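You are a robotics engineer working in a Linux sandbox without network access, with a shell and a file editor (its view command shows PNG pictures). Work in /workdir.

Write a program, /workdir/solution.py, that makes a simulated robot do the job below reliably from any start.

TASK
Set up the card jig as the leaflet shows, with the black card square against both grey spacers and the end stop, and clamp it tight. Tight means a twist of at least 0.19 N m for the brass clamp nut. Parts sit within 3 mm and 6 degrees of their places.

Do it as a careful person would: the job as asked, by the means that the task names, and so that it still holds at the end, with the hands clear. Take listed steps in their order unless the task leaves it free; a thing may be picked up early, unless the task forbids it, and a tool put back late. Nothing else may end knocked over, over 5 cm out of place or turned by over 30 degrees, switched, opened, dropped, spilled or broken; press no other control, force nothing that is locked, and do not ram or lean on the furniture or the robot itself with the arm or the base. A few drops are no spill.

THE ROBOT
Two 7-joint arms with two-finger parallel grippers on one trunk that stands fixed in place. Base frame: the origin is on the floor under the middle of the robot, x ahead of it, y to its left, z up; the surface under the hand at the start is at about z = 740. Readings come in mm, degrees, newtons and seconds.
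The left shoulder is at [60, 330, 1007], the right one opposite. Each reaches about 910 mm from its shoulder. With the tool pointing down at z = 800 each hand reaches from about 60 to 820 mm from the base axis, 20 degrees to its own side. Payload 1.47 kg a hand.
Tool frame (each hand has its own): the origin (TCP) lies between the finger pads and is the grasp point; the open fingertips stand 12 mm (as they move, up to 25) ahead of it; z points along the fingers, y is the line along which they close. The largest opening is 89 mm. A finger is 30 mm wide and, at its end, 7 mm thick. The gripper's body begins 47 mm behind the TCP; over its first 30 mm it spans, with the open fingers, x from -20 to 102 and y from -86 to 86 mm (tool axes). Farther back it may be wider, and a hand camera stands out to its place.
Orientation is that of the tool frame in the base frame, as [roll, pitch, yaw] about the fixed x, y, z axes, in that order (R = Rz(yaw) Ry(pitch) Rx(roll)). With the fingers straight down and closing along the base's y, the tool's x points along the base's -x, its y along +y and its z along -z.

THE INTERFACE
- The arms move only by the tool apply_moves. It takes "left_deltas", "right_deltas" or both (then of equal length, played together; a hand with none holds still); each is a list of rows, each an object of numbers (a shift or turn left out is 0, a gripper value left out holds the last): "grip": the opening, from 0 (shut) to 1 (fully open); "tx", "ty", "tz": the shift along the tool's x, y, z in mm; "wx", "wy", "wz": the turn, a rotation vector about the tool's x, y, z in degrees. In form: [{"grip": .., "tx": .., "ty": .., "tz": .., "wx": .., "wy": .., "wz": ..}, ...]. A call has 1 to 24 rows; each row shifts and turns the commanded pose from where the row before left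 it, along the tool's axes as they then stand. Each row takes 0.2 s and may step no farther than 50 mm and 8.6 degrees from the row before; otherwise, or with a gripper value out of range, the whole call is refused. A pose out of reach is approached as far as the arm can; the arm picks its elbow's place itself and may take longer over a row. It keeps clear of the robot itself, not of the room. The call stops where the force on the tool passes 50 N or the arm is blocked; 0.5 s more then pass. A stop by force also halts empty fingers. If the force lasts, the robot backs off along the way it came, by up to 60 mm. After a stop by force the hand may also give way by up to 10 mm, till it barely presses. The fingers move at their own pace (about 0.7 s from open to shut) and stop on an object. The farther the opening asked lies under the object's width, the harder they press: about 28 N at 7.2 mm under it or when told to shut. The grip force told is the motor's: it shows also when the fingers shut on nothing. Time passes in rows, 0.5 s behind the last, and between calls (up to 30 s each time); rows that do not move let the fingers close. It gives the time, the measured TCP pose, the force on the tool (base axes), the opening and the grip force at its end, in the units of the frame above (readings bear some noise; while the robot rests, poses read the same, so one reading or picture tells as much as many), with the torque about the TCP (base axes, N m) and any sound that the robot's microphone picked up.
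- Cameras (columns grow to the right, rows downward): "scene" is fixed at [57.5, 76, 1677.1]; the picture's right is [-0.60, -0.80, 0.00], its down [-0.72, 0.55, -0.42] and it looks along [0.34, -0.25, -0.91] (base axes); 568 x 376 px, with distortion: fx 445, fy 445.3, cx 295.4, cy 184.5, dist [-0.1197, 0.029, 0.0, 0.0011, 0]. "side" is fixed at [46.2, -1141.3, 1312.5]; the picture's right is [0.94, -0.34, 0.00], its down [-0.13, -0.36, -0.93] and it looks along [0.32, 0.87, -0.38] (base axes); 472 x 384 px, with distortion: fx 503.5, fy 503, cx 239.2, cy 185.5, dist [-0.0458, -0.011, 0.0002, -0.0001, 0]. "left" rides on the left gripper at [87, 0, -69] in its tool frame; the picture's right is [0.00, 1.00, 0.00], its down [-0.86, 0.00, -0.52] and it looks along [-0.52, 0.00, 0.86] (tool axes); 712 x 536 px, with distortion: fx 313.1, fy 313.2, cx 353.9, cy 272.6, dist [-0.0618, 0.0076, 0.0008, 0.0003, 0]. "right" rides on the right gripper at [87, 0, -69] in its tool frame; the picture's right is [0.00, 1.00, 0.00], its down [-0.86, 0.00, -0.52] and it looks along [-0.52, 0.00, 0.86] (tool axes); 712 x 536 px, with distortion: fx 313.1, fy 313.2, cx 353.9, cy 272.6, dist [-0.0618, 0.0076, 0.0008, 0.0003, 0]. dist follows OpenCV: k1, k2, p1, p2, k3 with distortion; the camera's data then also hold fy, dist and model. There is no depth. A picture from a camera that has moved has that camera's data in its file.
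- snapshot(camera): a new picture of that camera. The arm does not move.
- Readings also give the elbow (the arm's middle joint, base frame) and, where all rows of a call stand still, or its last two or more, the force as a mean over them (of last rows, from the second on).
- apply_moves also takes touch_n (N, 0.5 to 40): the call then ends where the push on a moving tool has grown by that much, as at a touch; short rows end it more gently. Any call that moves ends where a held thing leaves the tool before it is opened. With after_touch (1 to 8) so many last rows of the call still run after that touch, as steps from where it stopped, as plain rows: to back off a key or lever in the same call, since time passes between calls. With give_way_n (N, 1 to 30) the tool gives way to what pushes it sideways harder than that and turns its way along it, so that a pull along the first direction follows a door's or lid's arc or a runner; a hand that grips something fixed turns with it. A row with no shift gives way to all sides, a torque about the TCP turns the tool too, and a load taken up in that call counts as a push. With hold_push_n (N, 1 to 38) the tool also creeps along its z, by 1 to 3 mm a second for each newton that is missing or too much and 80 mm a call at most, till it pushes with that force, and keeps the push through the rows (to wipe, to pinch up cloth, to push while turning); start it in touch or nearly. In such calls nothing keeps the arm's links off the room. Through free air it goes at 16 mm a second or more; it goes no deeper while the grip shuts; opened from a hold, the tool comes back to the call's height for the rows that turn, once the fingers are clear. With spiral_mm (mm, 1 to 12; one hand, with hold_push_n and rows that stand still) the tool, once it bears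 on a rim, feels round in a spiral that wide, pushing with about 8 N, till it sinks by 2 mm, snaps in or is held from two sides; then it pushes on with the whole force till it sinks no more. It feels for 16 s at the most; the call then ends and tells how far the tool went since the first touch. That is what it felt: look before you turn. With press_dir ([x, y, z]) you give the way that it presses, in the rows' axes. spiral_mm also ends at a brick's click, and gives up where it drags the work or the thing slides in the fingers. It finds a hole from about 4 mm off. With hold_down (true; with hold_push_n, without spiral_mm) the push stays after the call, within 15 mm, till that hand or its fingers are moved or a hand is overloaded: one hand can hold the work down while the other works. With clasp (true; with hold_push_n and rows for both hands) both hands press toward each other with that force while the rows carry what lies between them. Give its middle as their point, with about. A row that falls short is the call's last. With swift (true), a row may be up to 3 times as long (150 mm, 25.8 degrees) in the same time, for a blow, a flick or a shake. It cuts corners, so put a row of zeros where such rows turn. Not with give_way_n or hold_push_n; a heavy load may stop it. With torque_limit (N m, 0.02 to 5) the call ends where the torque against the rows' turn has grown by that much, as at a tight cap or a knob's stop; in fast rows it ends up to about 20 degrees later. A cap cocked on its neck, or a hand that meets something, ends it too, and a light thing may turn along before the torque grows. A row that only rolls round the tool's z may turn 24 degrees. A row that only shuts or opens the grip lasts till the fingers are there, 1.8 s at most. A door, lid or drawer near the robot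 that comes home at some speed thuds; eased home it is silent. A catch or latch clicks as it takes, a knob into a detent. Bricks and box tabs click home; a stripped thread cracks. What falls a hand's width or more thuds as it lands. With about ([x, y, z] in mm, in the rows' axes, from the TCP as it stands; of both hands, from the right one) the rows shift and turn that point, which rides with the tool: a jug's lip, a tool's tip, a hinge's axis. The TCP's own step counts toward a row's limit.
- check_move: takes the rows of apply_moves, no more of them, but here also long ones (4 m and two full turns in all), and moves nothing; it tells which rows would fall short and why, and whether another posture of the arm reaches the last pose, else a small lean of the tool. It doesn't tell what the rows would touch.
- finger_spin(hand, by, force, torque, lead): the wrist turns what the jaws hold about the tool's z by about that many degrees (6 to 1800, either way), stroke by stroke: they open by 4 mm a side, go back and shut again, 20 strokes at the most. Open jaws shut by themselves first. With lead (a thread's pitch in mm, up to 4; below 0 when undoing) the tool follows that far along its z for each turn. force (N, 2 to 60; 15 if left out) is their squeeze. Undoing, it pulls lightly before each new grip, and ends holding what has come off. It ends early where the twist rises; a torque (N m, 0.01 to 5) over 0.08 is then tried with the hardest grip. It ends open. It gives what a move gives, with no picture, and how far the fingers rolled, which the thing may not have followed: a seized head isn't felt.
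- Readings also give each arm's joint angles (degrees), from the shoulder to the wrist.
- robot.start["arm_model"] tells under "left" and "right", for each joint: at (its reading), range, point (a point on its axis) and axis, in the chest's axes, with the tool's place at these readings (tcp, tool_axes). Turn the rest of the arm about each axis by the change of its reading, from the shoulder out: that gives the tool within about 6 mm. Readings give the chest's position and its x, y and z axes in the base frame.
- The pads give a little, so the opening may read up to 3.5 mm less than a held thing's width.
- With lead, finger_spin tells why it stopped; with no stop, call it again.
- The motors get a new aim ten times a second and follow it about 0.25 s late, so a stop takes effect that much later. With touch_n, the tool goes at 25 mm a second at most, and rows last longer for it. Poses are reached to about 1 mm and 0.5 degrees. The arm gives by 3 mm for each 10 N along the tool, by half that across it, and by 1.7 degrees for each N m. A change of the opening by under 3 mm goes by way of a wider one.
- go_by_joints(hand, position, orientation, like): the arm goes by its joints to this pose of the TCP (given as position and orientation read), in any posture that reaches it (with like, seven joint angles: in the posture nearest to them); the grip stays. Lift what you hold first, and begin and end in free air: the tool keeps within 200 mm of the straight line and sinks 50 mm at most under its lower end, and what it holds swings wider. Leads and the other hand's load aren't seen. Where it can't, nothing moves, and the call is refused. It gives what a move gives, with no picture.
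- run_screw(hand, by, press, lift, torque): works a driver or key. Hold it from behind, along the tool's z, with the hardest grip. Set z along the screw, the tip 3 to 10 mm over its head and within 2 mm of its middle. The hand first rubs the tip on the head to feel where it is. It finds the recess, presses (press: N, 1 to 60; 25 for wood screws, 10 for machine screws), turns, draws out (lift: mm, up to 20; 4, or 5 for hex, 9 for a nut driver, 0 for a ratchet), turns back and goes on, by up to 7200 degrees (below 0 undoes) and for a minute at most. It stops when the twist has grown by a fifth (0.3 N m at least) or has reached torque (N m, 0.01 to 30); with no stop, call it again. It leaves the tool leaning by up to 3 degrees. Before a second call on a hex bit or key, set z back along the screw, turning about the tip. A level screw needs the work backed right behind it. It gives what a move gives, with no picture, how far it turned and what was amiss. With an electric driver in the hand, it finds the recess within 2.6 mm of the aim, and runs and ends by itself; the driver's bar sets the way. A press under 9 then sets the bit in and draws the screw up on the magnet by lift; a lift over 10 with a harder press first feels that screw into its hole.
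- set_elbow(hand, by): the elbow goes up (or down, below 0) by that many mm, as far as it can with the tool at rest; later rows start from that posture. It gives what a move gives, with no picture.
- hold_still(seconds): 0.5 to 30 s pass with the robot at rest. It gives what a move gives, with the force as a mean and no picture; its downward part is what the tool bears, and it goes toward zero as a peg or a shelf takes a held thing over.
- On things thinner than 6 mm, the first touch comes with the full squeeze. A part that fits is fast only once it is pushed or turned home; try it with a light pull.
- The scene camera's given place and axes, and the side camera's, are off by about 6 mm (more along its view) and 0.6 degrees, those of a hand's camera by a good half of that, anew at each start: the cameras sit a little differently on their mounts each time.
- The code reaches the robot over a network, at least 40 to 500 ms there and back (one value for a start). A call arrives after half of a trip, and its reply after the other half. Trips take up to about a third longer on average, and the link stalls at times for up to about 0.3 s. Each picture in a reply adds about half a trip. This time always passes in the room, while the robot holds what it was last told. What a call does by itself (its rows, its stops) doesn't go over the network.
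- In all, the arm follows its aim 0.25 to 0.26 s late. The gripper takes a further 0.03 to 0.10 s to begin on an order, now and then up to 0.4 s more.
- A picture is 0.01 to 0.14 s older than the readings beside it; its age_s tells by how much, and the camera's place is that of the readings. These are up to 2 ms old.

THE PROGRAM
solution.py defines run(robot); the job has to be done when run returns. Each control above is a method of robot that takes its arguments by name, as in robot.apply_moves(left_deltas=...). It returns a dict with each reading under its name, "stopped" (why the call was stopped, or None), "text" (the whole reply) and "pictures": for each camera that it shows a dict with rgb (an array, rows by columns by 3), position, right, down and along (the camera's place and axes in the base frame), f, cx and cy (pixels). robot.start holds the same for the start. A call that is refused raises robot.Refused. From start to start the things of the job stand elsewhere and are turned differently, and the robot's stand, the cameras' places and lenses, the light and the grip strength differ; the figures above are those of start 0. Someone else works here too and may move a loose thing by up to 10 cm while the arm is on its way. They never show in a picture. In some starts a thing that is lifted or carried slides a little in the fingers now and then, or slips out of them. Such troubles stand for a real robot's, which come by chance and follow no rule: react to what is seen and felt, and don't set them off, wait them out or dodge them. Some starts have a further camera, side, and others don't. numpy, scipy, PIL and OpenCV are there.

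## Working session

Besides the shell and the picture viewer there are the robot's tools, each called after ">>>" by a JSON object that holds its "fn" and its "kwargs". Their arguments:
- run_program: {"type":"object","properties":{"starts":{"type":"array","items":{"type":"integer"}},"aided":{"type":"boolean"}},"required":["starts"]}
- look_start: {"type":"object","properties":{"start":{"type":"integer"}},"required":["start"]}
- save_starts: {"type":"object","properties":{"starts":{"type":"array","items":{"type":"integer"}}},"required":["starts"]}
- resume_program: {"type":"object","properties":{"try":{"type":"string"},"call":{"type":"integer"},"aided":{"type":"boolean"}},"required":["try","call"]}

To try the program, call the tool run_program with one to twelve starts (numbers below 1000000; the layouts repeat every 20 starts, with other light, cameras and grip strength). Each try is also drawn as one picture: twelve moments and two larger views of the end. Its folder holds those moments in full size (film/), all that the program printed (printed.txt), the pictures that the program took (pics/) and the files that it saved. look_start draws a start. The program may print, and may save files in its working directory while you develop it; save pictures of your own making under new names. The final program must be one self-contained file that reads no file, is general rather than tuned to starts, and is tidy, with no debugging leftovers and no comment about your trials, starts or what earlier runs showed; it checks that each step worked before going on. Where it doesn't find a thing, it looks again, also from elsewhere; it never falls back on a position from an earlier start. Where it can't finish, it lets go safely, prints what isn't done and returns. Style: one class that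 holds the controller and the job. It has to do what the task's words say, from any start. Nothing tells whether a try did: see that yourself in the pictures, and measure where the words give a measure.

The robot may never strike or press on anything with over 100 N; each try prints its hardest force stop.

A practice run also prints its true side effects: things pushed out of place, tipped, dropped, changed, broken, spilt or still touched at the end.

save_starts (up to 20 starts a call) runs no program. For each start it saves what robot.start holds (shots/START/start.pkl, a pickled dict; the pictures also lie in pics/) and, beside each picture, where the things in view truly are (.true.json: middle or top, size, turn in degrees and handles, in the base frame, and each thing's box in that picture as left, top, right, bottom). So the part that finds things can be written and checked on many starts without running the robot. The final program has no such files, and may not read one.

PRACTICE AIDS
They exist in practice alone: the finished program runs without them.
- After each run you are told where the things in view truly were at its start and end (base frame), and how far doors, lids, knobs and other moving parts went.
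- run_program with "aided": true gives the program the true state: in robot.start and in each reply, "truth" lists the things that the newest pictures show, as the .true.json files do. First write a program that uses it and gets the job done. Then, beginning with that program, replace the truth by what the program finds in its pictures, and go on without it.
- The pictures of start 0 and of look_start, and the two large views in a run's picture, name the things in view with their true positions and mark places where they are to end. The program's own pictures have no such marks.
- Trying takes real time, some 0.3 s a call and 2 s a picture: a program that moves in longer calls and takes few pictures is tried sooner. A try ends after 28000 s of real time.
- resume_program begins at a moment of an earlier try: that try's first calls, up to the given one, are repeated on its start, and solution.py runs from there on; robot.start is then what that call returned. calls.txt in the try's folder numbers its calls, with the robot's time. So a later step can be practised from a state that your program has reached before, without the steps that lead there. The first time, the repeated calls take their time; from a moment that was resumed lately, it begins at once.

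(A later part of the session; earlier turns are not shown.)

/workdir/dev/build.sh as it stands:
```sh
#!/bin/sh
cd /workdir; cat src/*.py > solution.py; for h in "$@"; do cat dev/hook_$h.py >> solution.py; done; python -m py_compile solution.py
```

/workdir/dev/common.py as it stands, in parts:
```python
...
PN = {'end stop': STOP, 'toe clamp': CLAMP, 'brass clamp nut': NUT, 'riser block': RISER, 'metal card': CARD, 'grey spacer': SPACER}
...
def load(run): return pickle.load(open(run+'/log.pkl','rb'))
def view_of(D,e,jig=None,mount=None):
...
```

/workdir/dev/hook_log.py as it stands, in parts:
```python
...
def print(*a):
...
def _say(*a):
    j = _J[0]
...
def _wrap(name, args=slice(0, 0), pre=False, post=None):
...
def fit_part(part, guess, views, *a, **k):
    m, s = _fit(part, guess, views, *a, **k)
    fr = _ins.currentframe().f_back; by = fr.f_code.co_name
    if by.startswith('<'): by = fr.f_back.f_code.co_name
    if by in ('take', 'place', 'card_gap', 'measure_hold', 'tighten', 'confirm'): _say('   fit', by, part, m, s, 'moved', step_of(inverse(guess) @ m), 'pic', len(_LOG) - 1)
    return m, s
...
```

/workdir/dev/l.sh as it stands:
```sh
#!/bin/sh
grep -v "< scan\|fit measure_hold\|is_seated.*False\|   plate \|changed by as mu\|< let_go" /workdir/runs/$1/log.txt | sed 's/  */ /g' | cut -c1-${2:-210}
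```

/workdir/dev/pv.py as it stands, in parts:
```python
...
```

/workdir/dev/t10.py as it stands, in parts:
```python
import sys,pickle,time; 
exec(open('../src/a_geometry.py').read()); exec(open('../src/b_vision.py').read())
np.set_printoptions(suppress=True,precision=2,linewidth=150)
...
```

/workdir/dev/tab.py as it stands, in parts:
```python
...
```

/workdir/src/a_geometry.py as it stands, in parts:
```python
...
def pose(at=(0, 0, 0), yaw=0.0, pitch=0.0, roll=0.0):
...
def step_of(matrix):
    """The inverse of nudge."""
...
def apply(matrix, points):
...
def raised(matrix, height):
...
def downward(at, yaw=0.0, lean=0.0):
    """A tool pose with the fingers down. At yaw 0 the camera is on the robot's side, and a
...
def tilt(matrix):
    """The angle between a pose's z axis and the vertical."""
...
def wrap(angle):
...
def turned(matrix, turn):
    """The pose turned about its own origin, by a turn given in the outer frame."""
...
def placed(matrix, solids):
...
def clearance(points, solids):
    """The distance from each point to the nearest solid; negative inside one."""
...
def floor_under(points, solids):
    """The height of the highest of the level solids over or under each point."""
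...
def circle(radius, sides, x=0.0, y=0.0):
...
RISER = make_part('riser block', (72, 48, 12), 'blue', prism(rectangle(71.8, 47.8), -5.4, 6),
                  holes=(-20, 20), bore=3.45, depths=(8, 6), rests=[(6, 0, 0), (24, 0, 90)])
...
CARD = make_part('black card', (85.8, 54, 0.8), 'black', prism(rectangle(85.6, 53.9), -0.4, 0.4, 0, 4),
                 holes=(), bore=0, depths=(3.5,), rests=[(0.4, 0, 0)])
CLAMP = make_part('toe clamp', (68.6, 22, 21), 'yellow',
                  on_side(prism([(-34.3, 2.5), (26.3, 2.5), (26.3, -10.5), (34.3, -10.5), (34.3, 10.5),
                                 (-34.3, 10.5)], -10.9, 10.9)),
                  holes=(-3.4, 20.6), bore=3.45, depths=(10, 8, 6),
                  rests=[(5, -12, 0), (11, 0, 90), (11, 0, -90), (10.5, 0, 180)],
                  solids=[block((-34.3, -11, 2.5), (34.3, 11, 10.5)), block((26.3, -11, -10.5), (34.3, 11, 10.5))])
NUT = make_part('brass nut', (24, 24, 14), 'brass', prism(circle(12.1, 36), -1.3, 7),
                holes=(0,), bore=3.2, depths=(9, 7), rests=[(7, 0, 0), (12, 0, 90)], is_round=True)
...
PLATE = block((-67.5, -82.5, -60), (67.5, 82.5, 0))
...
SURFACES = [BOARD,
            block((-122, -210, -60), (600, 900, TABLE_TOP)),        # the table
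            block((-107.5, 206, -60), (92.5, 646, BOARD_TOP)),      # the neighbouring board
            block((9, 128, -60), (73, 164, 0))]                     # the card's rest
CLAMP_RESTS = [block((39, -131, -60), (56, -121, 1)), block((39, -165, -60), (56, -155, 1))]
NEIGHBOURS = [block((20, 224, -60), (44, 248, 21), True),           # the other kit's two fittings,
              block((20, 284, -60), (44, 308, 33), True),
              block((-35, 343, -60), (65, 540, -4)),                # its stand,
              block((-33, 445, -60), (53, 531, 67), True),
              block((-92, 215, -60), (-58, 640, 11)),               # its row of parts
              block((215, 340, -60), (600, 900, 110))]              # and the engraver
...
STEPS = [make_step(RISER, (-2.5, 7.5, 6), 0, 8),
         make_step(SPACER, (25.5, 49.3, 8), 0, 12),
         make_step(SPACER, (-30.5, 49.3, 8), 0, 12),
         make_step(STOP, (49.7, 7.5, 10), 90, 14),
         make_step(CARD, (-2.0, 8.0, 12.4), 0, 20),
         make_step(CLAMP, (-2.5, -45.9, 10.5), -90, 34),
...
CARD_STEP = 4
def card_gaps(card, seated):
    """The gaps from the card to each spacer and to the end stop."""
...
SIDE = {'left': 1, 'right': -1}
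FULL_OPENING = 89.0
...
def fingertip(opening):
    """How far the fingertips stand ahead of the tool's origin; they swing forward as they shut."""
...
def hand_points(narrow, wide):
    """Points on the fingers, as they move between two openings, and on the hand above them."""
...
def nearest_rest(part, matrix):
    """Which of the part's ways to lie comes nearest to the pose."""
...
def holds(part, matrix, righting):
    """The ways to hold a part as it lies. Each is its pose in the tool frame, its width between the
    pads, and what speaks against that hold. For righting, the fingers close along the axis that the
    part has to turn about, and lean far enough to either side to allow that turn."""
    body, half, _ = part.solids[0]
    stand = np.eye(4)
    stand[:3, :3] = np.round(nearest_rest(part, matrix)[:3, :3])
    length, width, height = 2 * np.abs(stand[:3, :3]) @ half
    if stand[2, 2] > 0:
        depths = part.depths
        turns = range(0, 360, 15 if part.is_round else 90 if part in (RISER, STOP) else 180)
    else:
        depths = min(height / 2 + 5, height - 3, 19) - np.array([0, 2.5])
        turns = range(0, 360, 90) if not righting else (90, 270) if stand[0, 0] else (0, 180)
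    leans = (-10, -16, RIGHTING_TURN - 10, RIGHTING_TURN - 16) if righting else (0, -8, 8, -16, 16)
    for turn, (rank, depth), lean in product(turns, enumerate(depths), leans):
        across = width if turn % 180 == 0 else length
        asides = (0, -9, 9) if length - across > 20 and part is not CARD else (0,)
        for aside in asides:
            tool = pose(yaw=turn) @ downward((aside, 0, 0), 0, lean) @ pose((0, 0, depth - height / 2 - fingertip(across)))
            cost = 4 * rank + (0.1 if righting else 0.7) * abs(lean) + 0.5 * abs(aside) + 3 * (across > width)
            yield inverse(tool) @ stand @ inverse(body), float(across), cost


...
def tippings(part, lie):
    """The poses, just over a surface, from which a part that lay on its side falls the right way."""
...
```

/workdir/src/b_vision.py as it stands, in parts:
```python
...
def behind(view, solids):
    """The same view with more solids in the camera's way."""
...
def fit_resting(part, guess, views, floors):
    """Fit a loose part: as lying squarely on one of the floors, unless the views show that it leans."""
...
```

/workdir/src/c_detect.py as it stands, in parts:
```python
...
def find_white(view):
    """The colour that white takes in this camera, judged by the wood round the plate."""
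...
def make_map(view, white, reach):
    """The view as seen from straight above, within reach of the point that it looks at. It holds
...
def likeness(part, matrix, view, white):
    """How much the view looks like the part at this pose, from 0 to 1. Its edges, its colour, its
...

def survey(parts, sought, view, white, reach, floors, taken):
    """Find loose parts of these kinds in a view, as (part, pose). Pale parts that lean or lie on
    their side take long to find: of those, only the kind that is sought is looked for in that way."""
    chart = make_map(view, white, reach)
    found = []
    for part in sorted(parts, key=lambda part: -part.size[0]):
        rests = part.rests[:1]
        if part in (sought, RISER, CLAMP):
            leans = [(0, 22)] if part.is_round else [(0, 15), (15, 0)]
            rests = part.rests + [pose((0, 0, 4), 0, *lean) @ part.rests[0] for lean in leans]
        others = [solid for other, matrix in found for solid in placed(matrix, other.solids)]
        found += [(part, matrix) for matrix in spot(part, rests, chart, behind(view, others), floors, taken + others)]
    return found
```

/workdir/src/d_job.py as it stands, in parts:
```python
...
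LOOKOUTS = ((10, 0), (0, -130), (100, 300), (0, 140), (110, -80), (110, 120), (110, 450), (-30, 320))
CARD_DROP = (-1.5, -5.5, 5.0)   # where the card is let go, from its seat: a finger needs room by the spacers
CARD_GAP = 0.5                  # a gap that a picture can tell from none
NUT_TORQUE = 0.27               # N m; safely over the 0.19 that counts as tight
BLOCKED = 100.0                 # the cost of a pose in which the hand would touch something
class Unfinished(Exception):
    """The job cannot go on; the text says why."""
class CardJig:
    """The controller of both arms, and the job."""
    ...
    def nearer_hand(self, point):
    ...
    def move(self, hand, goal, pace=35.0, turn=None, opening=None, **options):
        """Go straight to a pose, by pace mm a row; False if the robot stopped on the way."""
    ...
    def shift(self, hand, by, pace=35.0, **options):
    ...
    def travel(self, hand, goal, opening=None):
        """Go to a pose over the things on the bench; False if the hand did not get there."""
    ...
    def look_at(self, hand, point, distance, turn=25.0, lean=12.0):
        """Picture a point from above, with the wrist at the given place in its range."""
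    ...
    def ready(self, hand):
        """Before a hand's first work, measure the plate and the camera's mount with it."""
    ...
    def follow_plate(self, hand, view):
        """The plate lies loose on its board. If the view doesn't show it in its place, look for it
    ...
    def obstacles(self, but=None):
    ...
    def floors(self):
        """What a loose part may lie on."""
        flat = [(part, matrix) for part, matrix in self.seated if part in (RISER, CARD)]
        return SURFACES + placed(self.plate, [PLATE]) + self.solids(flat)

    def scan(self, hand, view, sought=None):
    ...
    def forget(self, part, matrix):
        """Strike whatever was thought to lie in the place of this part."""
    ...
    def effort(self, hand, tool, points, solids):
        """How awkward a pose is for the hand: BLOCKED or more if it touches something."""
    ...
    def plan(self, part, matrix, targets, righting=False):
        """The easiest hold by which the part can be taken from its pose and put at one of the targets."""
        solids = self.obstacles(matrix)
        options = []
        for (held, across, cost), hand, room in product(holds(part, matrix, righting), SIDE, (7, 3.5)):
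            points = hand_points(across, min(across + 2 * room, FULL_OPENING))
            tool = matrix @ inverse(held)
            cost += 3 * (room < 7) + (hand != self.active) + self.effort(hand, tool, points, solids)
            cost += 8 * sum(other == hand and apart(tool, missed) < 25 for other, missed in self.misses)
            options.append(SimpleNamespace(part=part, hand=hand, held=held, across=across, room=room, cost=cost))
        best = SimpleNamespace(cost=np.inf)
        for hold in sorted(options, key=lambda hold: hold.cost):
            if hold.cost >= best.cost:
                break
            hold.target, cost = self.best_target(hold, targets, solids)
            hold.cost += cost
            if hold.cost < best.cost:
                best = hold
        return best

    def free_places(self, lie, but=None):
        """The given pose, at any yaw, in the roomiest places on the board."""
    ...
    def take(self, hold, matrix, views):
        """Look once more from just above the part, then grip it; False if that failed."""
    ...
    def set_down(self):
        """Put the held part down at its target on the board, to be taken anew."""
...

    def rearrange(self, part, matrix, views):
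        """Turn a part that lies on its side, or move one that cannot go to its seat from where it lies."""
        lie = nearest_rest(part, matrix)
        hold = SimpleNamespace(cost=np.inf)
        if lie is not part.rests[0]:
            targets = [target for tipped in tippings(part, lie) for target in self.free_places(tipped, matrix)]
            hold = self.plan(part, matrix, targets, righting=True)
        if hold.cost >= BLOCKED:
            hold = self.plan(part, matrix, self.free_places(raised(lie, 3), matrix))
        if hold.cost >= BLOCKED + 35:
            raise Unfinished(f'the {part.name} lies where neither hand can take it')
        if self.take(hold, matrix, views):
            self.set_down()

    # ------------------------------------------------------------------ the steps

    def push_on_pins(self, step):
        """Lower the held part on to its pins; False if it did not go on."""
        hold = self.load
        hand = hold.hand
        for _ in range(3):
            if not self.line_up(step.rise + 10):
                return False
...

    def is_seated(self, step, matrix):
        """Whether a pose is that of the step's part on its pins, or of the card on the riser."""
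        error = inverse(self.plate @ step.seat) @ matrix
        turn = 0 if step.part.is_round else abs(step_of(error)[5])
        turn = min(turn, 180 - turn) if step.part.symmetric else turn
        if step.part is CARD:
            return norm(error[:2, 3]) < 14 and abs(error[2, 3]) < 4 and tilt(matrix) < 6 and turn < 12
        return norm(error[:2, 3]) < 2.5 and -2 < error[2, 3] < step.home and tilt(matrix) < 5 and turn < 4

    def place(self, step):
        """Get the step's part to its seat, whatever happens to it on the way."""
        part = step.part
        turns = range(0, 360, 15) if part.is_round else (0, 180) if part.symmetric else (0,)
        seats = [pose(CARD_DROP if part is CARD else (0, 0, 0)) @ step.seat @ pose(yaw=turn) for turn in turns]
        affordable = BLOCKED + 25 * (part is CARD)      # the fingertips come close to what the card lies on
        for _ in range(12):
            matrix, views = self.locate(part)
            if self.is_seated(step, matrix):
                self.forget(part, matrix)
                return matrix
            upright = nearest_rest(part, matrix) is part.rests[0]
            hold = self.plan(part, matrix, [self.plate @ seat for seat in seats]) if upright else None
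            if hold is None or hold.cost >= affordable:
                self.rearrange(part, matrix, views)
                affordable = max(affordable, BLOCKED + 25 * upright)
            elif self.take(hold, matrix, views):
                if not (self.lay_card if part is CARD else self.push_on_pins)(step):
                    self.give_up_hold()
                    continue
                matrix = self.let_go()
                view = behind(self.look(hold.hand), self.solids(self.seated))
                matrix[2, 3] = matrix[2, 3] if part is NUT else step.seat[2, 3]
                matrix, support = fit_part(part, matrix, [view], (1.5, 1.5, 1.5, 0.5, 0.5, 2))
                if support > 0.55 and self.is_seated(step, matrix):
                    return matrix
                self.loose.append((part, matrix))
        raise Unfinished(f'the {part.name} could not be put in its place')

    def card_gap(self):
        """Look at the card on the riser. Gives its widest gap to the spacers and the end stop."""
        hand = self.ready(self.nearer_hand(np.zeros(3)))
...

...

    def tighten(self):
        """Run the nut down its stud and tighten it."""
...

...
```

View /workdir/dev/o.png

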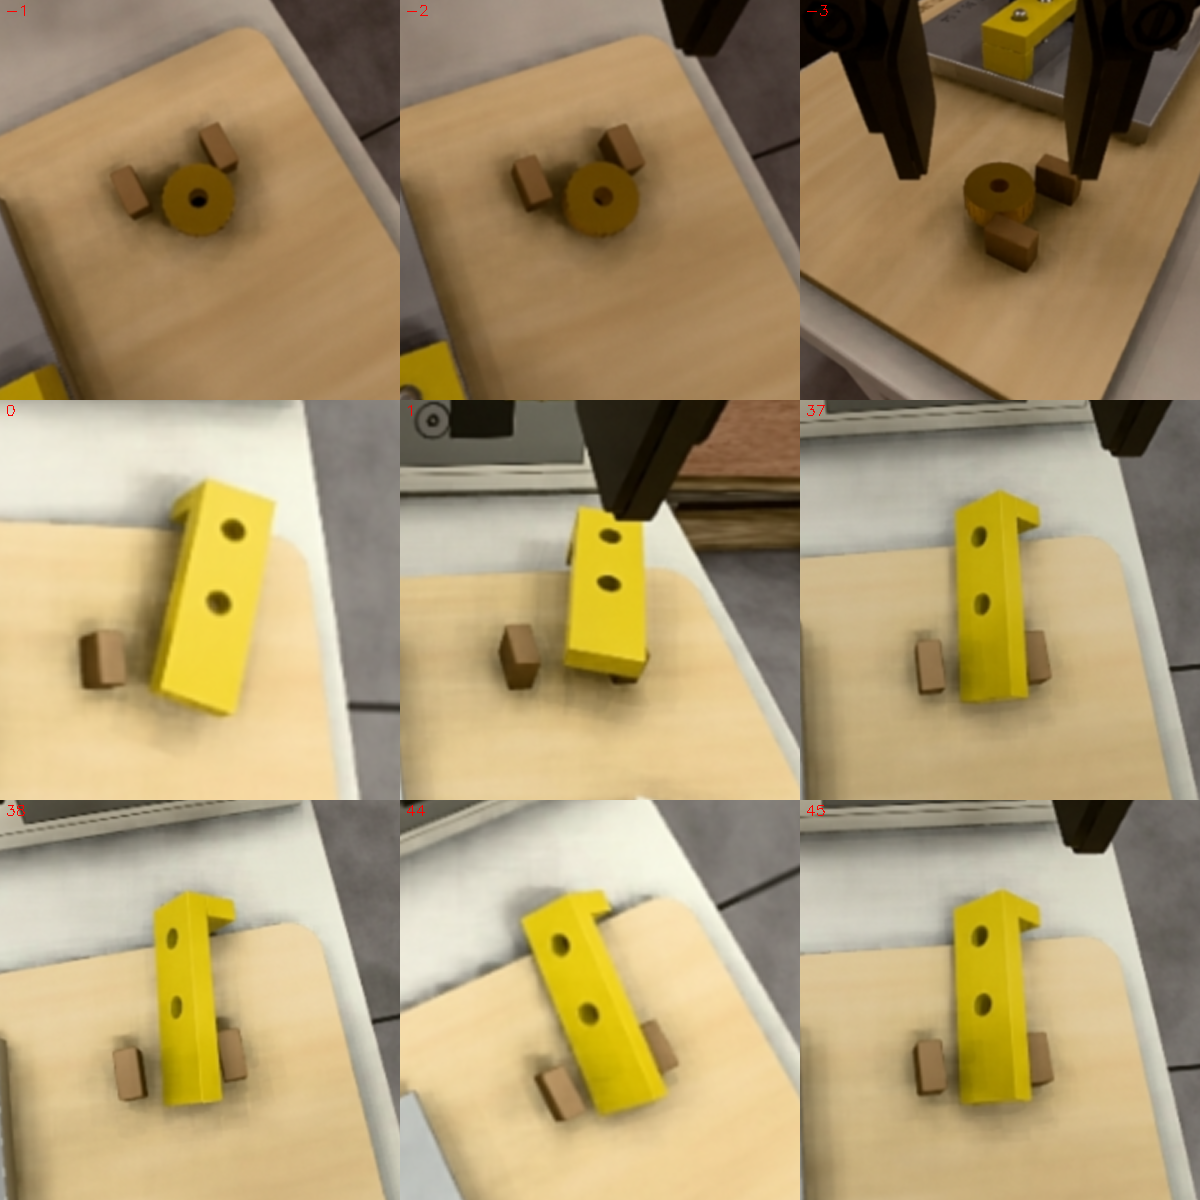

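```bash
cd /workdir && cat > dev/tr.py <<'E'
exec(open('/workdir/dev/common.py').read())
D=load('/workdir/runs/'+sys.argv[1]); last=None
for i,e in enumerate(D['log']):
    s=[(t['centre'],t['yaw'],t['tilt']) for t in e['truth'] or [] if t['name']==sys.argv[2]]
    if s and s!=last: print(i,e['call'],e['hand'],e['by'],e['nseated'],s,'prev seen',globals().get('pi')); last=s
    if s: pi=(i,e['call'],e['by'])
E
python dev/tr.py 013_start50 'toe clamp'; dev/l.sh 013_start50 200 | sed -n '/end stop/,/end stop is in/p' | head -12; python dev/tab.py 2>/dev/null | head -60 | cut -c1-250
```

```text
0 6 right ['look_at', 'ready', 'run', 'run'] 0 [([539.0, -206.0, 759.0], -18.0, 2)] prev seen None
13 51 left ['carry', 'line_up', 'push_on_pins', 'g'] 0 [([539.0, -206.0, 759.0], -18.0, 3)] prev seen (12, 44, ['take', 'g', 'place', 'run'])
19 79 left ['place', 'run', 'run', '<module>'] 1 [([539.0, -206.0, 759.0], -18.0, 4)] prev seen (18, 73, ['carry', 'line_up', 'push_on_pins', 'g'])
24 105 left ['place', 'run', 'run', '<module>'] 2 [([541.0, -202.0, 755.0], -6.0, 52)] prev seen (23, 97, ['carry', 'line_up', 'push_on_pins', 'g'])
[242 c115] < inspect end stop [ -26.7 -158.4 -1.3] -> ([ -26. -158.7 -1.9 -0. 0. -112.3], (view, view))
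[242 c115] < plan end stop [ -26. -158.7 -1.9 -0. 0. -112.3] -> {part=end stop hand=right held=[ 0. 0. 28.7 180. 0. -0. ] across=18.00 room=7 cost=14.14 target=[ 49.7 7.5 10. 0. 0. -90. ]}
[259 c118] fit take end stop [ -25.7 -158.7 -2. 0. -0. -112.5] 0.98 moved [-0.1 0.2 -0. 0. -0. -0.2] pic 27
[264 c122] < take -> True held [ -0.4 0. 27.4 -180. 0. -0. ] w 18.00
[270 c126] < measure_hold -> True [ 0.1 -0.1 27.2 -180. 0.1 -0. ] pic 28
[278 c133] < push_on_pins -> True [ 49.7 7.8 10.5 0.1 0. -90. ]
[281 c136] fit place end stop [ 49.7 7.6 10.5 0.1 -0.1 -90.2] 0.99 moved [ 0.2 -0. 0.5 -0. -0.1 -0.2] pic 29
[281 c136] < is_seated step end stop [ 49.7 7.6 10.5 0.1 -0.1 -90.2] -> True
The end stop is in its place.
[332 c171] fit card_gap end stop [49.4 7.7 10. -0. 0. 89.9] 0.81 moved [ 0.2 0.3 0. -0. 0. -0.1] pic 35
[332 c171] fit card_gap black card [-3.6 2.4 12.2 -0.1 -0.4 0.1] 1.00 moved [ 0.2 0. -0.1 0. -0. -0.1] pic 35
[332 c171] gaps (5.18, 4.87, 1.08)
== start 0 ['scene', 'right', 'left', 'side'] [435.7, 155.8, 1019.6] [404.4, -225.2, 1052.0] [0.1, 0.0, 1006.9] [1.0, -0.0002, 0.0]
    brass clamp nut [322.0, -262.0, 755.0] [24.0, 23.0, 14.0] 23.0 0 [748.0, 762.0]
    end stop [437.0, -280.0, 758.0] [48.0, 18.0, 20.0] 176.0 0 [748.0, 768.0]
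    grey spacer [549.0, 136.0, 748.0] [29.0, 28.0, 16.0] 4.0 0 [740.0, 756.0]
    grey spacer [559.0, 82.0, 748.0] [29.0, 28.0, 16.0] 3.0 0 [740.0, 756.0]
    jig plate [422.0, -151.0, 771.0] [165.0, 135.0, 46.0] -90.0 0 [748.0, 794.0]
    metal card [463.0, -5.0, 760.0] [54.0, 86.0, 1.0] -90.0 0 [760.0, 761.0]
    riser block [359.0, -3.0, 754.0] [48.0, 72.0, 12.0] -88.0 0 [748.0, 760.0]
    toe clamp [553.0, -277.0, 745.0] [69.0, 22.0, 21.0] -69.0 12 [727.0, 762.0]
    other: [('cup stem', [455.0, 145.0]), ('flange disc', [365.0, 100.0]), ('flange stand', [437.0, 288.0]), ('guide bush', [347.0, 185.0]), ('hose fitting', [455.0, 85.0]), ('steel flange nut', [347.0, 305.0]), ('suction cup', [347.0, 245.0]), ('suc
== start 1 ['scene', 'right', 'left', 'side'] [427.6, 177.5, 1077.8] [432.4, -165.3, 1074.4] [0.0, 0.1, 1007.1] [1.0, -0.0002, 0.0]
    brass clamp nut [427.0, -106.0, 755.0] [24.0, 23.0, 14.0] -163.0 0 [748.0, 762.0]
    end stop [501.0, -269.0, 758.0] [48.0, 18.0, 20.0] -89.0 0 [748.0, 768.0]
    grey spacer [666.0, 128.0, 748.0] [29.0, 28.0, 16.0] -30.0 0 [740.0, 756.0]
    grey spacer [670.0, 232.0, 748.0] [29.0, 28.0, 16.0] 58.0 0 [740.0, 756.0]
    jig plate [522.0, -101.0, 771.0] [165.0, 135.0, 46.0] -90.0 0 [748.0, 794.0]
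    metal card [563.0, 45.0, 760.0] [54.0, 86.0, 1.0] -90.0 0 [760.0, 761.0]
    riser block [459.0, 47.0, 754.0] [48.0, 72.0, 12.0] -88.0 0 [748.0, 760.0]
    toe clamp [570.0, -251.0, 759.0] [69.0, 22.0, 21.0] -90.0 0 [749.0, 770.0]
    other: [('card jig board', [515.0, -105.0]), ('cup stem', [555.0, 195.0]), ('flange disc', [465.0, 150.0]), ('guide bush', [447.0, 235.0]), ('hose fitting', [555.0, 135.0]), ('steel flange nut', [447.0, 355.0]), ('suction cup', [447.0, 295.0]), (
== start 2 ['scene', 'right', 'left', 'side'] [423.6, 186.1, 1040.8] [437.4, -150.8, 1045.8] [-0.2, -0.2, 1007.0] [1.0, -0.0002, 0.0]
    brass clamp nut [281.0, -212.0, 755.0] [24.0, 23.0, 14.0] -155.0 0 [748.0, 762.0]
    end stop [376.0, -200.0, 758.0] [48.0, 18.0, 20.0] 107.0 0 [748.0, 768.0]
    grey spacer [499.0, 278.0, 748.0] [29.0, 28.0, 16.0] 1.0 0 [740.0, 756.0]
    grey spacer [510.0, 188.0, 748.0] [29.0, 28.0, 16.0] -137.0 0 [740.0, 756.0]
    jig plate [372.0, -51.0, 771.0] [165.0, 135.0, 46.0] -90.0 0 [748.0, 794.0]
    metal card [414.0, 94.0, 762.0] [54.0, 86.0, 1.0] -91.0 3 [759.0, 764.0]
    riser block [480.0, 91.0, 752.0] [48.0, 72.0, 12.0] 18.0 10 [740.0, 763.0]
    toe clamp [489.0, -186.0, 745.0] [69.0, 22.0, 21.0] -83.0 12 [727.0, 762.0]
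    other: [('card jig board', [365.0, -55.0]), ('card jig leaflet', [630.0, -59.0]), ('cup stem', [405.0, 245.0]), ('flange disc', [315.0, 200.0]), ('flange stand', [387.0, 388.0]), ('guide bush', [297.0, 285.0]), ('hose fitting', [405.0, 185.0]), (
== start 3 ['scene', 'right', 'left', 'side'] [390.8, 247.9, 1054.2] [449.9, -108.7, 1003.9] [-0.1, -0.1, 1007.2] [1.0, -0.0002, 0.0]
    brass clamp nut [485.0, -202.0, 747.0] [24.0, 23.0, 14.0] 127.0 0 [740.0, 754.0]
    end stop [309.0, -193.0, 758.0] [48.0, 18.0, 20.0] 165.0 0 [748.0, 768.0]
    grey spacer [500.0, 195.0, 748.0] [29.0, 28.0, 16.0] -1.0 0 [740.0, 756.0]
    grey spacer [503.0, 243.0, 748.0] [29.0, 28.0, 16.0] -10.0 0 [740.0, 756.0]
    jig plate [372.0, -51.0, 771.0] [165.0, 135.0, 46.0] -90.0 0 [748.0, 794.0]
    metal card [413.0, 95.0, 760.0] [54.0, 86.0, 1.0] -90.0 0 [760.0, 761.0]
    riser block [309.0, 97.0, 754.0] [48.0, 72.0, 12.0] -88.0 0 [748.0, 760.0]
    toe clamp [399.0, -181.0, 759.0] [69.0, 22.0, 21.0] 148.0 1 [748.0, 770.0]
    other: [('card jig board', [365.0, -55.0]), ('card jig leaflet', [635.0, -55.0]), ('cup stem', [405.0, 245.0]), ('flange disc', [315.0, 200.0]), ('flange stand', [387.0, 388.0]), ('guide bush', [297.0, 285.0]), ('hose fitting', [405.0, 185.0]), (
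== start 4 ['scene', 'right', 'left', 'side'] [381.4, 89.3, 1061.6] [406.8, -220.5, 1084.7] [0.1, 0.2, 1006.9] [1.0, -0.0002, 0.0]
    brass clamp nut [283.0, -284.0, 755.0] [24.0, 23.0, 14.0] -14.0 0 [748.0, 762.0]
    end stop [336.0, -269.0, 758.0] [48.0, 18.0, 20.0] 150.0 0 [748.0, 768.0]
    grey spacer [512.0, 137.0, 748.0] [29.0, 28.0, 16.0] 18.0 0 [740.0, 756.0]
    grey spacer [515.0, 62.0, 748.0] [29.0, 28.0, 16.0] 13.0 0 [740.0, 756.0]
    jig plate [372.0, -151.0, 771.0] [165.0, 135.0, 46.0] -90.0 0 [748.0, 794.0]
    metal card [413.0, -5.0, 760.0] [54.0, 86.0, 1.0] -90.0 0 [760.0, 761.0]
    riser block [339.0, -8.0, 754.0] [48.0, 72.0, 12.0] -170.0 0 [748.0, 760.0]
    toe clamp [508.0, -257.0, 745.0] [69.0, 22.0, 21.0] -104.0 12 [727.0, 762.0]
    other: [('card jig board', [365.0, -155.0]), ('card jig leaflet', [648.0, -161.0]), ('cup stem', [405.0, 145.0]), ('flange disc', [315.0, 100.0]), ('flange stand', [387.0, 288.0]), ('guide bush', [297.0, 185.0]), ('hose fitting', [405.0, 85.0]), 
== start 5 ['scene', 'right', 'left', 'side'] [449.8, 304.8, 1037.3] [380.8, -92.2, 1063.7] [-0.1, -0.2, 1007.0] [1.0, -0.0002, 0.0]
    brass clamp nut [316.0, -79.0, 755.0] [24.0, 23.0, 14.0] 112.0 0 [748.0, 762.0]
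    end stop [421.0, -159.0, 758.0] [48.0, 18.0, 20.0] 139.0 0 [748.0, 768.0]
    grey spacer [568.0, 230.0, 748.0] [29.0, 28.0, 16.0] 10.0 0 [740.0, 756.0]
    grey spacer [570.0, 294.0, 748.0] [29.0, 28.0, 16.0] 20.0 0 [740.0, 756.0]
    jig plate [423.0, -1.0, 771.0] [165.0, 135.0, 46.0] -90.0 0 [748.0, 794.0]
    metal card [463.0, 145.0, 760.0] [54.0, 86.0, 1.0] -90.0 0 [760.0, 761.0]
    riser block [377.0, 141.0, 754.0] [48.0, 72.0, 12.0] 49.0 0 [748.0, 760.0]
    toe clamp [553.0, -118.0, 745.0] [69.0, 22.0, 21.0] 125.0 12 [727.0, 762.0]
    other: [('card jig board', [415.0, -5.0]), ('cup stem', [455.0, 295.0]), ('flange disc', [365.0, 250.0]), ('flange stand', [437.0, 438.0]), ('guide bush', [347.0, 335.0]), ('hose fitting', [455.0, 235.0]), ('suction cup', [347.0, 395.0]), ('sucti
```

```bash
cd /workdir && cp -r src dev/src_013 && python - <<'E'
p='src/d_job.py'; s=open(p).read()
def rep(a,b,cnt=1):
    global s
    assert s.count(a)>=1,a
    s=s.replace(a,b)
rep("""        flat = [(part, matrix) for part, matrix in self.seated if part in (RISER, CARD)]
        return SURFACES + placed(self.plate, [PLATE]) + self.solids(flat)
""","""        return SURFACES + placed(self.plate, [PLATE]) + self.solids(self.seated[:1])
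""")
a=s.index("    def rearrange(self"); b=s.index("    # ------------------------------------------------------------------ the steps")
s=s[:a]+'''    def slide(self, part, matrix, spot, strokes, press=3):
        """Press the shut fingertips on a spot of a part and slide it by strokes of x, y and yaw.
        Where the part is held up, the fingertips slip on over it."""
        hand = self.ready(self.nearer_hand(spot))
        heights = apply(matrix, part.edges[:, :3])[:, 2]
        points, solids = hand_points(0, 0), self.obstacles(matrix)
        touches = [downward((*spot[:2], heights.max() + fingertip(0)), yaw) for yaw in range(0, 360, 30)]
        touch = min(touches, key=lambda tool: self.effort(hand, tool, points, solids))
        if self.travel(hand, raised(touch, 14), opening=1):
            self.shift(hand, (0, 0, -20 - np.ptp(heights)), 2, touch_n=2)
            for x, y, yaw in strokes:
                self.move(hand, pose((x, y, 0)) @ turned(self.tool(hand), pose(yaw=yaw)), 1, hold_push_n=press)
            self.shift(hand, (0, 0, 25), 4)

    def slide_clear(self, part, matrix):
        """Slide a part that the fingers cannot get at to where it has more room."""
        outline = apply(matrix, part.edges[::3, :3])
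        spot, floor = (matrix @ part.solids[0][0])[:3, 3], outline[:, 2].min()
        standing = [solid for solid in self.obstacles(matrix) if solid[0][2, 3] + solid[1][2] > floor + 3]

        def merit(way):
            room = np.array([clearance(outline + share * way, standing).min() for share in np.linspace(0, 1, 9)])
            ground = floor_under(spot + way + np.c_[circle(20, 8), np.zeros(8)], self.floors()).min()
            return min(room[-1], 16) + 10 * (room.min() - room[0]) - 0.1 * norm(way) + min(0, ground - floor + 3)

        way = max((np.r_[way, 0] for length in (15, 30) for way in circle(length, 24)), key=merit)
        self.slide(part, matrix, spot, [way], press=4)
        self.forget(part, matrix)
        self.loose.append((part, pose(way) @ matrix))

    def rearrange(self, part, matrix, views):
        """Turn a part that lies on its side, or move one that cannot go to its seat from where it lies."""
        lie = nearest_rest(part, matrix)
        hold = SimpleNamespace(cost=np.inf)
        if lie is not part.rests[0]:
            targets = [target for tipped in tippings(part, lie) for target in self.free_places(tipped, matrix)]
            hold = self.plan(part, matrix, targets, righting=True)
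        if hold.cost >= BLOCKED and part is not CARD:
            hold = self.plan(part, matrix, self.free_places(raised(lie, 3), matrix))
        if hold.cost >= BLOCKED:
            self.slide_clear(part, matrix)
        elif self.take(hold, matrix, views):
            self.set_down()

'''+s[b:]
rep("""            return norm(error[:2, 3]) < 14 and abs(error[2, 3]) < 4 and tilt(matrix) < 6 and turn < 12
""","""            return norm(error[:2, 3]) < 12 and abs(error[2, 3]) < 1.5 and tilt(matrix) < 2.5 and turn < 8
""")
rep("""    def is_seated(self""",'''    def slide_card_home(self, card):
        """Slide a card that has come down askew on the riser to where it would have been laid;
        False if too little of it is over the riser for that."""
        seat = self.plate @ STEPS[CARD_STEP].seat
        spot = apply(seat, np.clip(apply(inverse(seat), card[:3, 3]), (-20, -14, 0), (20, 10, 0)))
        on_card = apply(inverse(card), spot) * (1, 1, 0)
        turn = wrap(2 * step_of(inverse(card) @ seat)[5]) / 2
        if (np.abs(on_card[:2]) > CARD.size[:2] / 2 - 4).any() or abs(turn) > 50:
            return False
        home = pose((*seat[:2, 3] + np.array(CARD_DROP[:2]) - (2, 0), 0), turn) @ pose(-card[:3, 3] * (1, 1, 0))
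        self.slide(CARD, card, spot, [(*(apply(home, spot) - spot)[:2], turn)])
        self.forget(CARD, card)
        self.loose.append((CARD, seat))
        return True

    def is_seated(self''')
rep("""        affordable = BLOCKED + 25 * (part is CARD)      # the fingertips come close to what the card lies on
""","")
rep("""            upright = nearest_rest(part, matrix) is part.rests[0]
""","""            if part is CARD and self.slide_card_home(matrix):
                continue
            upright = nearest_rest(part, matrix) is part.rests[0]
""")
rep("""            if hold is None or hold.cost >= affordable:
                self.rearrange(part, matrix, views)
                affordable = max(affordable, BLOCKED + 25 * upright)
""","""            if hold is None or hold.cost >= BLOCKED:
                self.rearrange(part, matrix, views)
""")
a=s.index("    def card_gap(self"); b=s.index("    def tighten(self):")
s=s[:a]+'''    def measure_gaps(self):
        """Look at the card on the riser. Gives its gaps to the spacers and the end stop."""
        hand = self.ready(self.nearer_hand(np.zeros(3)))
        for turn in (25, 60, 100):
            view = self.look_at(hand, self.plate[:3, 3], 160, turn)
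            self.follow_plate(hand, view)
            view = behind(view, self.solids(self.seated[CARD_STEP + 1:]))
            for i, (part, matrix) in enumerate(self.seated[1:CARD_STEP + 1], 1):
                matrix, support = fit_part(part, matrix, [view], (3, 3, 0.2, 0.1, 0.1, 3), (10, 6, 3, 1.5))
                if part is CARD and support < 0.8:
                    matrix, support = fit_resting(part, matrix, [view], self.floors())
                if support > 0.55:
                    self.seated[i] = part, matrix
                    if part is CARD:
                        return card_gaps(matrix, self.seated)
        raise Unfinished('the card is no longer seen on the riser')

    def square_card(self):
        """Slide the card up to the spacers, along them to the end stop, and against the spacers
        again, till it is seen to touch all three. An edge that lies on one of them is drawn off first."""
        for press in (3, 4, 6, 8):
            gaps = self.measure_gaps()
            if CARD_OVERLAP < min(gaps) and max(gaps) < CARD_GAP:
                return
            card, seat = self.seated[CARD_STEP][1], self.plate @ STEPS[CARD_STEP].seat
            x, y, _ = seat[:3, 3] - card[:3, 3]
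            strokes = [(0, y + 3, 0), (x + 3, 1.5, 0), (0, 3, 0)]
            if min(gaps) < CARD_OVERLAP:
                strokes = [(x - 4, y - 5, 0), (0, 8, 0), (7, 1.5, 0), (0, 3, 0)]
            self.slide(CARD, card, card[:3, 3] + (0, 1, 0), strokes, press)
            self.seated[CARD_STEP] = CARD, seat
        self.check_card()

    def check_card(self):
        gaps = self.measure_gaps()
        if min(gaps) < CARD_OVERLAP or max(gaps) > 2 * CARD_GAP:
            raise Unfinished('the card is not square against the spacers and the end stop')

'''+s[b:]
rep("CARD_GAP = 0.5                  # a gap that a picture can tell from none\n","CARD_GAP = 0.5                  # the least gap that a picture can tell from none\nCARD_OVERLAP = -2.0             # with less of a gap, the card's edge lies on top of the stop\n")
# two tiers of holds
rep("""        for (held, across, cost), hand, room in product(holds(part, matrix, righting), SIDE, (7, 3.5)):
            points = hand_points(across, min(across + 2 * room, FULL_OPENING))
            tool = matrix @ inverse(held)
            cost += 3 * (room < 7) + (hand != self.active) + self.effort(hand, tool, points, solids)
""","""        for (held, across, cost), hand, room in product(holds(part, matrix, righting), SIDE, (7, 3.5)):
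            points = hand_points(across, min(across + 2 * room, FULL_OPENING))
            tool = matrix @ inverse(held)
            if part is CARD:        # the fingertips may come down on what the card lies on
                points = points - (0, 0, CARD.depths[0] + 1)
            cost += 3 * (room < 7) + (hand != self.active) + self.effort(hand, tool, points, solids)
""")
open(p,'w').write(s)

p='src/a_geometry.py'; s=open(p).read()
rep("""        asides = (0, -9, 9) if length - across > 20 and part is not CARD else (0,)
""","""        asides = (0, -9, 9) if length - across > 20 else (0,)
        if part is CARD:
            asides = (0, -12, 12, -24, 24)
""")
open(p,'w').write(s)

p='src/c_detect.py'; s=open(p).read()
a=s.index("def survey(")
s=s[:a]+'''@cache
def leanings(part, steep):
    """Ways in which the part may lean on something, with its lowest point on the floor."""
    rolls = (22, 45, 68) if part is CLAMP or steep else (22,) if part.is_round else (15,)
    rolls += () if part.symmetric else tuple(-roll for roll in rolls)
    pitches = () if part.is_round else (15, 35) if steep else (15,)
    turns = [pose(roll=roll) for roll in rolls] + [pose(pitch=pitch) for pitch in pitches]
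    return [raised(turn, -apply(turn, part.edges[:, :3])[:, 2].min()) for turn in turns]


def survey(parts, sought, view, white, reach, floors, taken):
    """Find loose parts of these kinds in a view, as (part, pose). Pale parts that lean or lie on
    their side take long to find: of those, only the kind that is sought is looked for in that way."""
    chart = make_map(view, white, reach)
    found = []
    for part in sorted(parts, key=lambda part: -part.size[0]):
        rests = part.rests + leanings(part, part is sought) if part in (sought, RISER, CLAMP) else part.rests[:1]
        others = [solid for other, matrix in found for solid in placed(matrix, other.solids)]
        found += [(part, matrix) for matrix in spot(part, rests, chart, behind(view, others), floors, taken + others)]
    return found
'''
open(p,'w').write(s)
E
sed -i "s/'take', 'place', 'card_gap'/'take', 'place', 'measure_gaps'/" dev/hook_log.py
cat > dev/t31.py <<'E'
# t31.py RUN partname idx... : detector on logged pictures
exec(open('/workdir/dev/common.py').read())
D=load('/workdir/runs/'+sys.argv[1]); name=sys.argv[2]; part=PN[name]
for i in map(int,sys.argv[3:]):
    e=D['log'][i]; v=view_of(D,e); h=e['hand']
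    white=find_white(view_of(D,[x for x in D['log'] if x['hand']==h][0]))
    seated=[s for st in STEPS[:e['nseated']] for s in placed(st.seat,st.part.solids)]
    t0=time.time()
    f=survey([part],part,v,white,0.9*v.camera[2,3],SURFACES+[PLATE]+seated[:1],CLAMP_RESTS+NEIGHBOURS+D['leaflet']+seated)
    tr=[(apply(inverse(D['jig'][h]),t['centre']),t['yaw'],t['tilt']) for t in e['truth'] if t['name']==name]
    print(i,e['by'][1],f'{time.time()-t0:.1f}s',[(np.r_[m[:3,3],Rotation.from_matrix(m[:3,:3]).as_euler('xyz',degrees=True)].round(1),round(likeness(p,m,v,white),2)) for p,m in f],'TRUE',tr)
E
python dev/t31.py 013_start50 'toe clamp' 0 1 37 38 39 41 44 45 46 47
```

```text
0 ready 7.0s [(array([  67.7, -157.8,   -3.8,   -3.2,   -0.8,  -17.4]), np.float32(0.99))] TRUE [(array([  67.06, -155.36,   -1.52]), -18.0, 2)]
1 ready 3.7s [(array([  65. , -154.4,    0.9,   -3.5,    1.5,  -18.4]), np.float32(0.97))] TRUE [(array([  67.06, -155.36,   -1.52]), -18.0, 2)]
37 inspect 3.9s [(array([  68.7, -152. ,   -4.8,  -53.4,   -0.7,   -5.4]), np.float32(0.95))] TRUE [(array([  69.05, -151.36,   -5.52]), -6.0, 52)]
38 inspect 3.4s [(array([  69.2, -151.7,   -4.8,  -53.5,   -1. ,   -5.6]), np.float32(0.92))] TRUE [(array([  69.05, -151.36,   -5.52]), -6.0, 52)]
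39 locate 4.4s [(array([  68.6, -151.9,   -3.7,  -54.4,   -0.2,   -5.5]), np.float32(0.89))] TRUE [(array([  69.05, -151.36,   -5.52]), -6.0, 52)]
41 locate 7.1s [(array([  68.7, -152.1,   -4.4,  -54.5,   -0. ,   -5.5]), np.float32(0.87))] TRUE [(array([  69.05, -151.36,   -5.52]), -6.0, 52)]
44 locate 6.9s [(array([  69. , -151.9,   -4.7,  -54.4,    0.4,   -5.7]), np.float32(0.94))] TRUE [(array([  69.05, -151.36,   -5.52]), -6.0, 52)]
45 inspect 6.4s [(array([  68.6, -151.9,   -5. ,  -53.6,   -0.9,   -5.2]), np.float32(0.93))] TRUE [(array([  69.05, -151.36,   -5.52]), -6.0, 52)]
46 inspect 5.5s [(array([  69. , -151.7,   -4.7,  -53.5,   -0.7,   -5.5]), np.float32(0.94))] TRUE [(array([  69.05, -151.36,   -5.52]), -6.0, 52)]
47 locate 6.4s [(array([  68.6, -151.7,   -4.2,  -54.7,    0.1,   -5.4]), np.float32(0.87))] TRUE [(array([  69.05, -151.36,   -5.52]), -6.0, 52)]
```

```bash
cd /workdir && sed -i 's/\[pose(pitch=pitch) for pitch in pitches\]/[pose(pitch=pitch) @ part.rests[0] for pitch in pitches]/' src/c_detect.py && cat > dev/offline.py <<'E'
exec(open('/workdir/dev/common.py').read()); exec(open('/workdir/src/d_job.py').read())
def f6(m): return np.r_[m[:3,3],Rotation.from_matrix(m[:3,:3]).as_euler('xyz',degrees=True)].round(1)
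def offline(run,n,loose=()):
    D=load('/workdir/runs/'+run); j=CardJig(SimpleNamespace(start={}))
    j.bench=D['jig']; j.mount=D['mount']; j.leaflet=D['leaflet']; j.active='right'
    j.white={h:find_white(view_of(D,[x for x in D['log'] if x['hand']==h][0])) for h in SIDE if any(x['hand']==h for x in D['log'])}
    j.seated=[(s.part,s.seat) for s in STEPS[:n]]; j.loose=list(loose)
    return j,D
def show(h): print({k:(f6(v) if isinstance(v,np.ndarray) else getattr(v,'name',v)) for k,v in vars(h).items()})
E
cat > dev/t32.py <<'E'
exec(open('/workdir/dev/offline.py').read())
m=pose((68.7,-152,-4.8),-5.4,-0.7,-53.4)
j,D=offline('013_start50',5,[(CLAMP,m)])
lie=nearest_rest(CLAMP,m); print(f6(lie))
t0=time.time()
targets=[t for tipped in tippings(CLAMP,lie) for t in j.free_places(tipped,m)]
h=j.plan(CLAMP,m,targets,True); show(h); print(f6(m@inverse(h.held)),time.time()-t0)
h=j.plan(CLAMP,m,j.free_places(raised(lie,3),m)); show(h); print(f6(m@inverse(h.held)),time.time()-t0)
j.slide=lambda *a,**k: print('slide',a[2:],k)
j.slide_clear(CLAMP,m)
m=pose((34.2,-143.9,-5))
j,D=offline('013_start57',6,[(NUT,m)])
j.slide=lambda *a,**k: print('slide',a[2:],k)
j.slide_clear(NUT,m); m=j.loose[-1][1]
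show(j.plan(NUT,m,[STEPS[-1].seat@pose(yaw=t) for t in range(0,360,15)]))
for m in (pose((40.7,145.3,0.4)),pose((-40,140,-11.6),20),pose((30,108,0.4),5)):
    j,D=offline('013_start57',4,[(CARD,m)]); t0=time.time()
    show(j.plan(CARD,m,[pose(CARD_DROP)@STEPS[4].seat@pose(yaw=t) for t in (0,180)])); print(time.time()-t0)
E
python dev/t32.py
```

```text
[  0.   0.  11. -90.   0.   0.]
{'part': 'toe clamp', 'hand': 'right', 'held': array([ -6.2,   0. ,  18.1, 106. ,   0. ,  90. ]), 'across': 68.6, 'room': 7, 'cost': np.float64(14.975647097787503), 'target': array([-50., 140.,   9., -18.,   0.,  30.])}
[  68.4 -152.5   14.3  179.3  -20.6   84.9] 0.31603527069091797
{'part': 'toe clamp', 'hand': 'right', 'held': array([  6.4,  -0. ,  17.2,  98. ,   0. , -90. ]), 'across': 68.6, 'room': 7, 'cost': np.float64(22.87150556900793), 'target': array([ -50., -140.,    2.,  -90.,    0.,  -90.])}
[  68.2 -154.5   13.4 -179.2   28.6  -95. ] 1.2604360580444336
slide (array([  69.14, -146.8 ,   -0.92]), [array([15.,  0.,  0.])]) {'press': 4}
slide (array([  34.2, -143.9,   -5. ]), [array([-25.98,  15.  ,   0.  ])]) {'press': 4}
{'part': 'brass nut', 'hand': 'left', 'held': array([  -0. ,    0. ,   24.9, -176. ,   -6.9,  149.8]), 'across': 24.0, 'room': 7, 'cost': np.float64(16.57886796929233), 'target': array([ -2.5, -42.5,  28. ,   0. ,   0. ,  30. ])}
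{'part': 'black card', 'hand': 'left', 'held': array([ -0. ,   0. ,  18.8, 180. ,   0. , 180. ]), 'across': 54.0, 'room': 7, 'cost': np.float64(111.5), 'target': array([-3.5,  2.5, 17.4,  0. ,  0. ,  0. ])}
2.095869779586792
{'part': 'black card', 'hand': 'left', 'held': array([ -0. ,   0. ,  18.8, 180. ,   0. , 180. ]), 'across': 54.0, 'room': 7, 'cost': np.float64(118.2206147584282), 'target': array([-3.5,  2.5, 17.4,  0. ,  0. ,  0. ])}
1.0047788619995117
{'part': 'black card', 'hand': 'left', 'held': array([ -0. ,   0. ,  18.8, 180. ,   0. , 180. ]), 'across': 54.0, 'room': 7, 'cost': np.float64(119.6390420536471), 'target': array([-3.5,  2.5, 17.4,  0. ,  0. ,  0. ])}
1.0310089588165283
```

```bash
cd /workdir && sed -i 's/^CARD_DROP = (-1.5, -5.5, 5.0)/CARD_DROP = (-1.5, -7.0, 5.0)/' src/d_job.py && python dev/t32.py | tail -6
cat > dev/hook_drop.py <<'E'


# ---- dev: let each part go once, at a random moment of its carry
_rng = np.random.default_rng()
_DROP = {'left': {}, 'which': None}
_send = CardJig.send
def _send2(self, hand, rows, **options):
    by = [f.function for f in _ins.stack()[1:9]]
    key = len(self.seated)
    if self.load and 'carry' in by and 'set_down' not in by and (_DROP['which'] is None or self.load.part in _DROP['which']):
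        left = _DROP['left'].setdefault(key, int(_rng.integers(3, 17)))
        if left is not None and left < len(rows):
            _DROP['left'][key] = None
            rows = [dict(r) for r in rows[:left + 3]]
            rows[left]['grip'] = min(1.0, (self.load.across + 12) / FULL_OPENING)
            _send(self, hand, rows, **options)
            _say('DROPPED', self.load.part, self.tool(hand) @ self.load.held)
            _send(self, hand, [{'grip': 0.0}])
            return False
        if left is not None: _DROP['left'][key] = left - len(rows)
    return _send(self, hand, rows, **options)
CardJig.send = _send2
E
cat >> dev/hook_log.py <<'E'
_wrap('slide', slice(0, 4), True)
E
sh dev/build.sh log drop
```

```text
{'part': 'black card', 'hand': 'left', 'held': array([ -0. ,   0. ,  18.8, 180. ,   0. , 180. ]), 'across': 54.0, 'room': 7, 'cost': np.float64(8.664343842694075), 'target': array([-3.5,  1. , 17.4,  0. ,  0. ,  0. ])}
0.5619914531707764
{'part': 'black card', 'hand': 'left', 'held': array([ -0. ,   0. ,  18.8, 180. ,   0. , 180. ]), 'across': 54.0, 'room': 7, 'cost': np.float64(15.384958601122268), 'target': array([-3.5,  1. , 17.4,  0. ,  0. ,  0. ])}
0.44399356842041016
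{'part': 'black card', 'hand': 'left', 'held': array([ -0. ,   0. ,  18.8, 180. ,   0. , 180. ]), 'across': 54.0, 'room': 7, 'cost': np.float64(16.80338589634117), 'target': array([-3.5,  1. , 17.4,  0. ,  0. ,  0. ])}
0.5299229621887207
```

```bash
cd /workdir && cat > dev/mkresume.py <<'E'
# mkresume.py RUN nseated active
exec(open('/workdir/dev/offline.py').read())
n=int(sys.argv[2]); j,D=offline(sys.argv[1],n)
L=lambda d:{k:np.asarray(v).tolist() for k,v in d.items()}
open('/workdir/dev/hook_resume.py','w').write(f'''

# ---- dev: resume
def _restore(self):
    A = lambda d: {{k: np.array(v) for k, v in d.items()}}
    self.bench, self.mount, self.white = A({L(j.bench)}), A({L(j.mount)}), A({L(j.white)})
    self.leaflet = [(np.array({j.leaflet[0][0].tolist()}), np.array({j.leaflet[0][1].tolist()}), False)]
    self.active = {sys.argv[3]!r}
CardJig.find_plate = _restore
_place = CardJig.place
CardJig.place = lambda self, step: step.seat if len(self.seated) < {n} else _place(self, step)
''')
E
cat > dev/hook_flat.py <<'E'


# ---- dev: lay the card flat on the board first
_lay = CardJig.lay_card; _FL = []
def _lay2(self, step):
    if _FL: return _lay(self, step)
    _FL.append(1)
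    self.load.target = pose((-50, 135, -9), 10)
    self.set_down()
    return None
CardJig.lay_card = _lay2
_giveup = CardJig.give_up_hold
CardJig.give_up_hold = lambda self: _giveup(self) if self.load else None
CardJig.tighten = lambda self: None
E
python dev/mkresume.py 013_start55 4 right; grep -n -B4 "end stop is in" runs/013_start55/log.txt | sed 's/  */ /g' | cut -c1-150; grep "plan end stop" runs/013_start55/log.txt | sed 's/  */ /g' | cut -c1-150; sh dev/build.sh log resume flat; sed -n 128,140p runs/013_start55/calls.txt
```

```text
93-[271 c128] < push_on_pins -> True [50.5 7.3 10.9 -0.2 0.2 90.2]
94-[274 c130] < let_go -> [50.5 7.3 10.9 -0.2 0.2 90.2]
95-[274 c131] fit place end stop [50.2 7.5 11.1 -0.2 0.3 90.4] 0.95 moved [ 0.2 0.3 1.1 -0. 0.1 0.1] pic 29
96-[274 c131] < is_seated step end stop [50.2 7.5 11.1 -0.2 0.3 90.4] -> True
97:The end stop is in its place.
[242 c115] < plan end stop [ -4.2 -151.6 -2. 0. -0. 71.5] -> {part=end stop hand=right held=[ 0. 0. 28.7 180. 0. 180. ] across=18.00 room=7 cost=14.26
128 271.4 s apply_moves
129 272.8 s apply_moves
130 274.4 s apply_moves
131 274.4 s snapshot
132 280.0 s apply_moves
133 283.0 s apply_moves
134 284.1 s hold_still
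135 284.1 s snapshot
136 290.7 s apply_moves
137 291.8 s hold_still
138 291.8 s snapshot
139 299.3 s apply_moves
140 299.4 s snapshot
```

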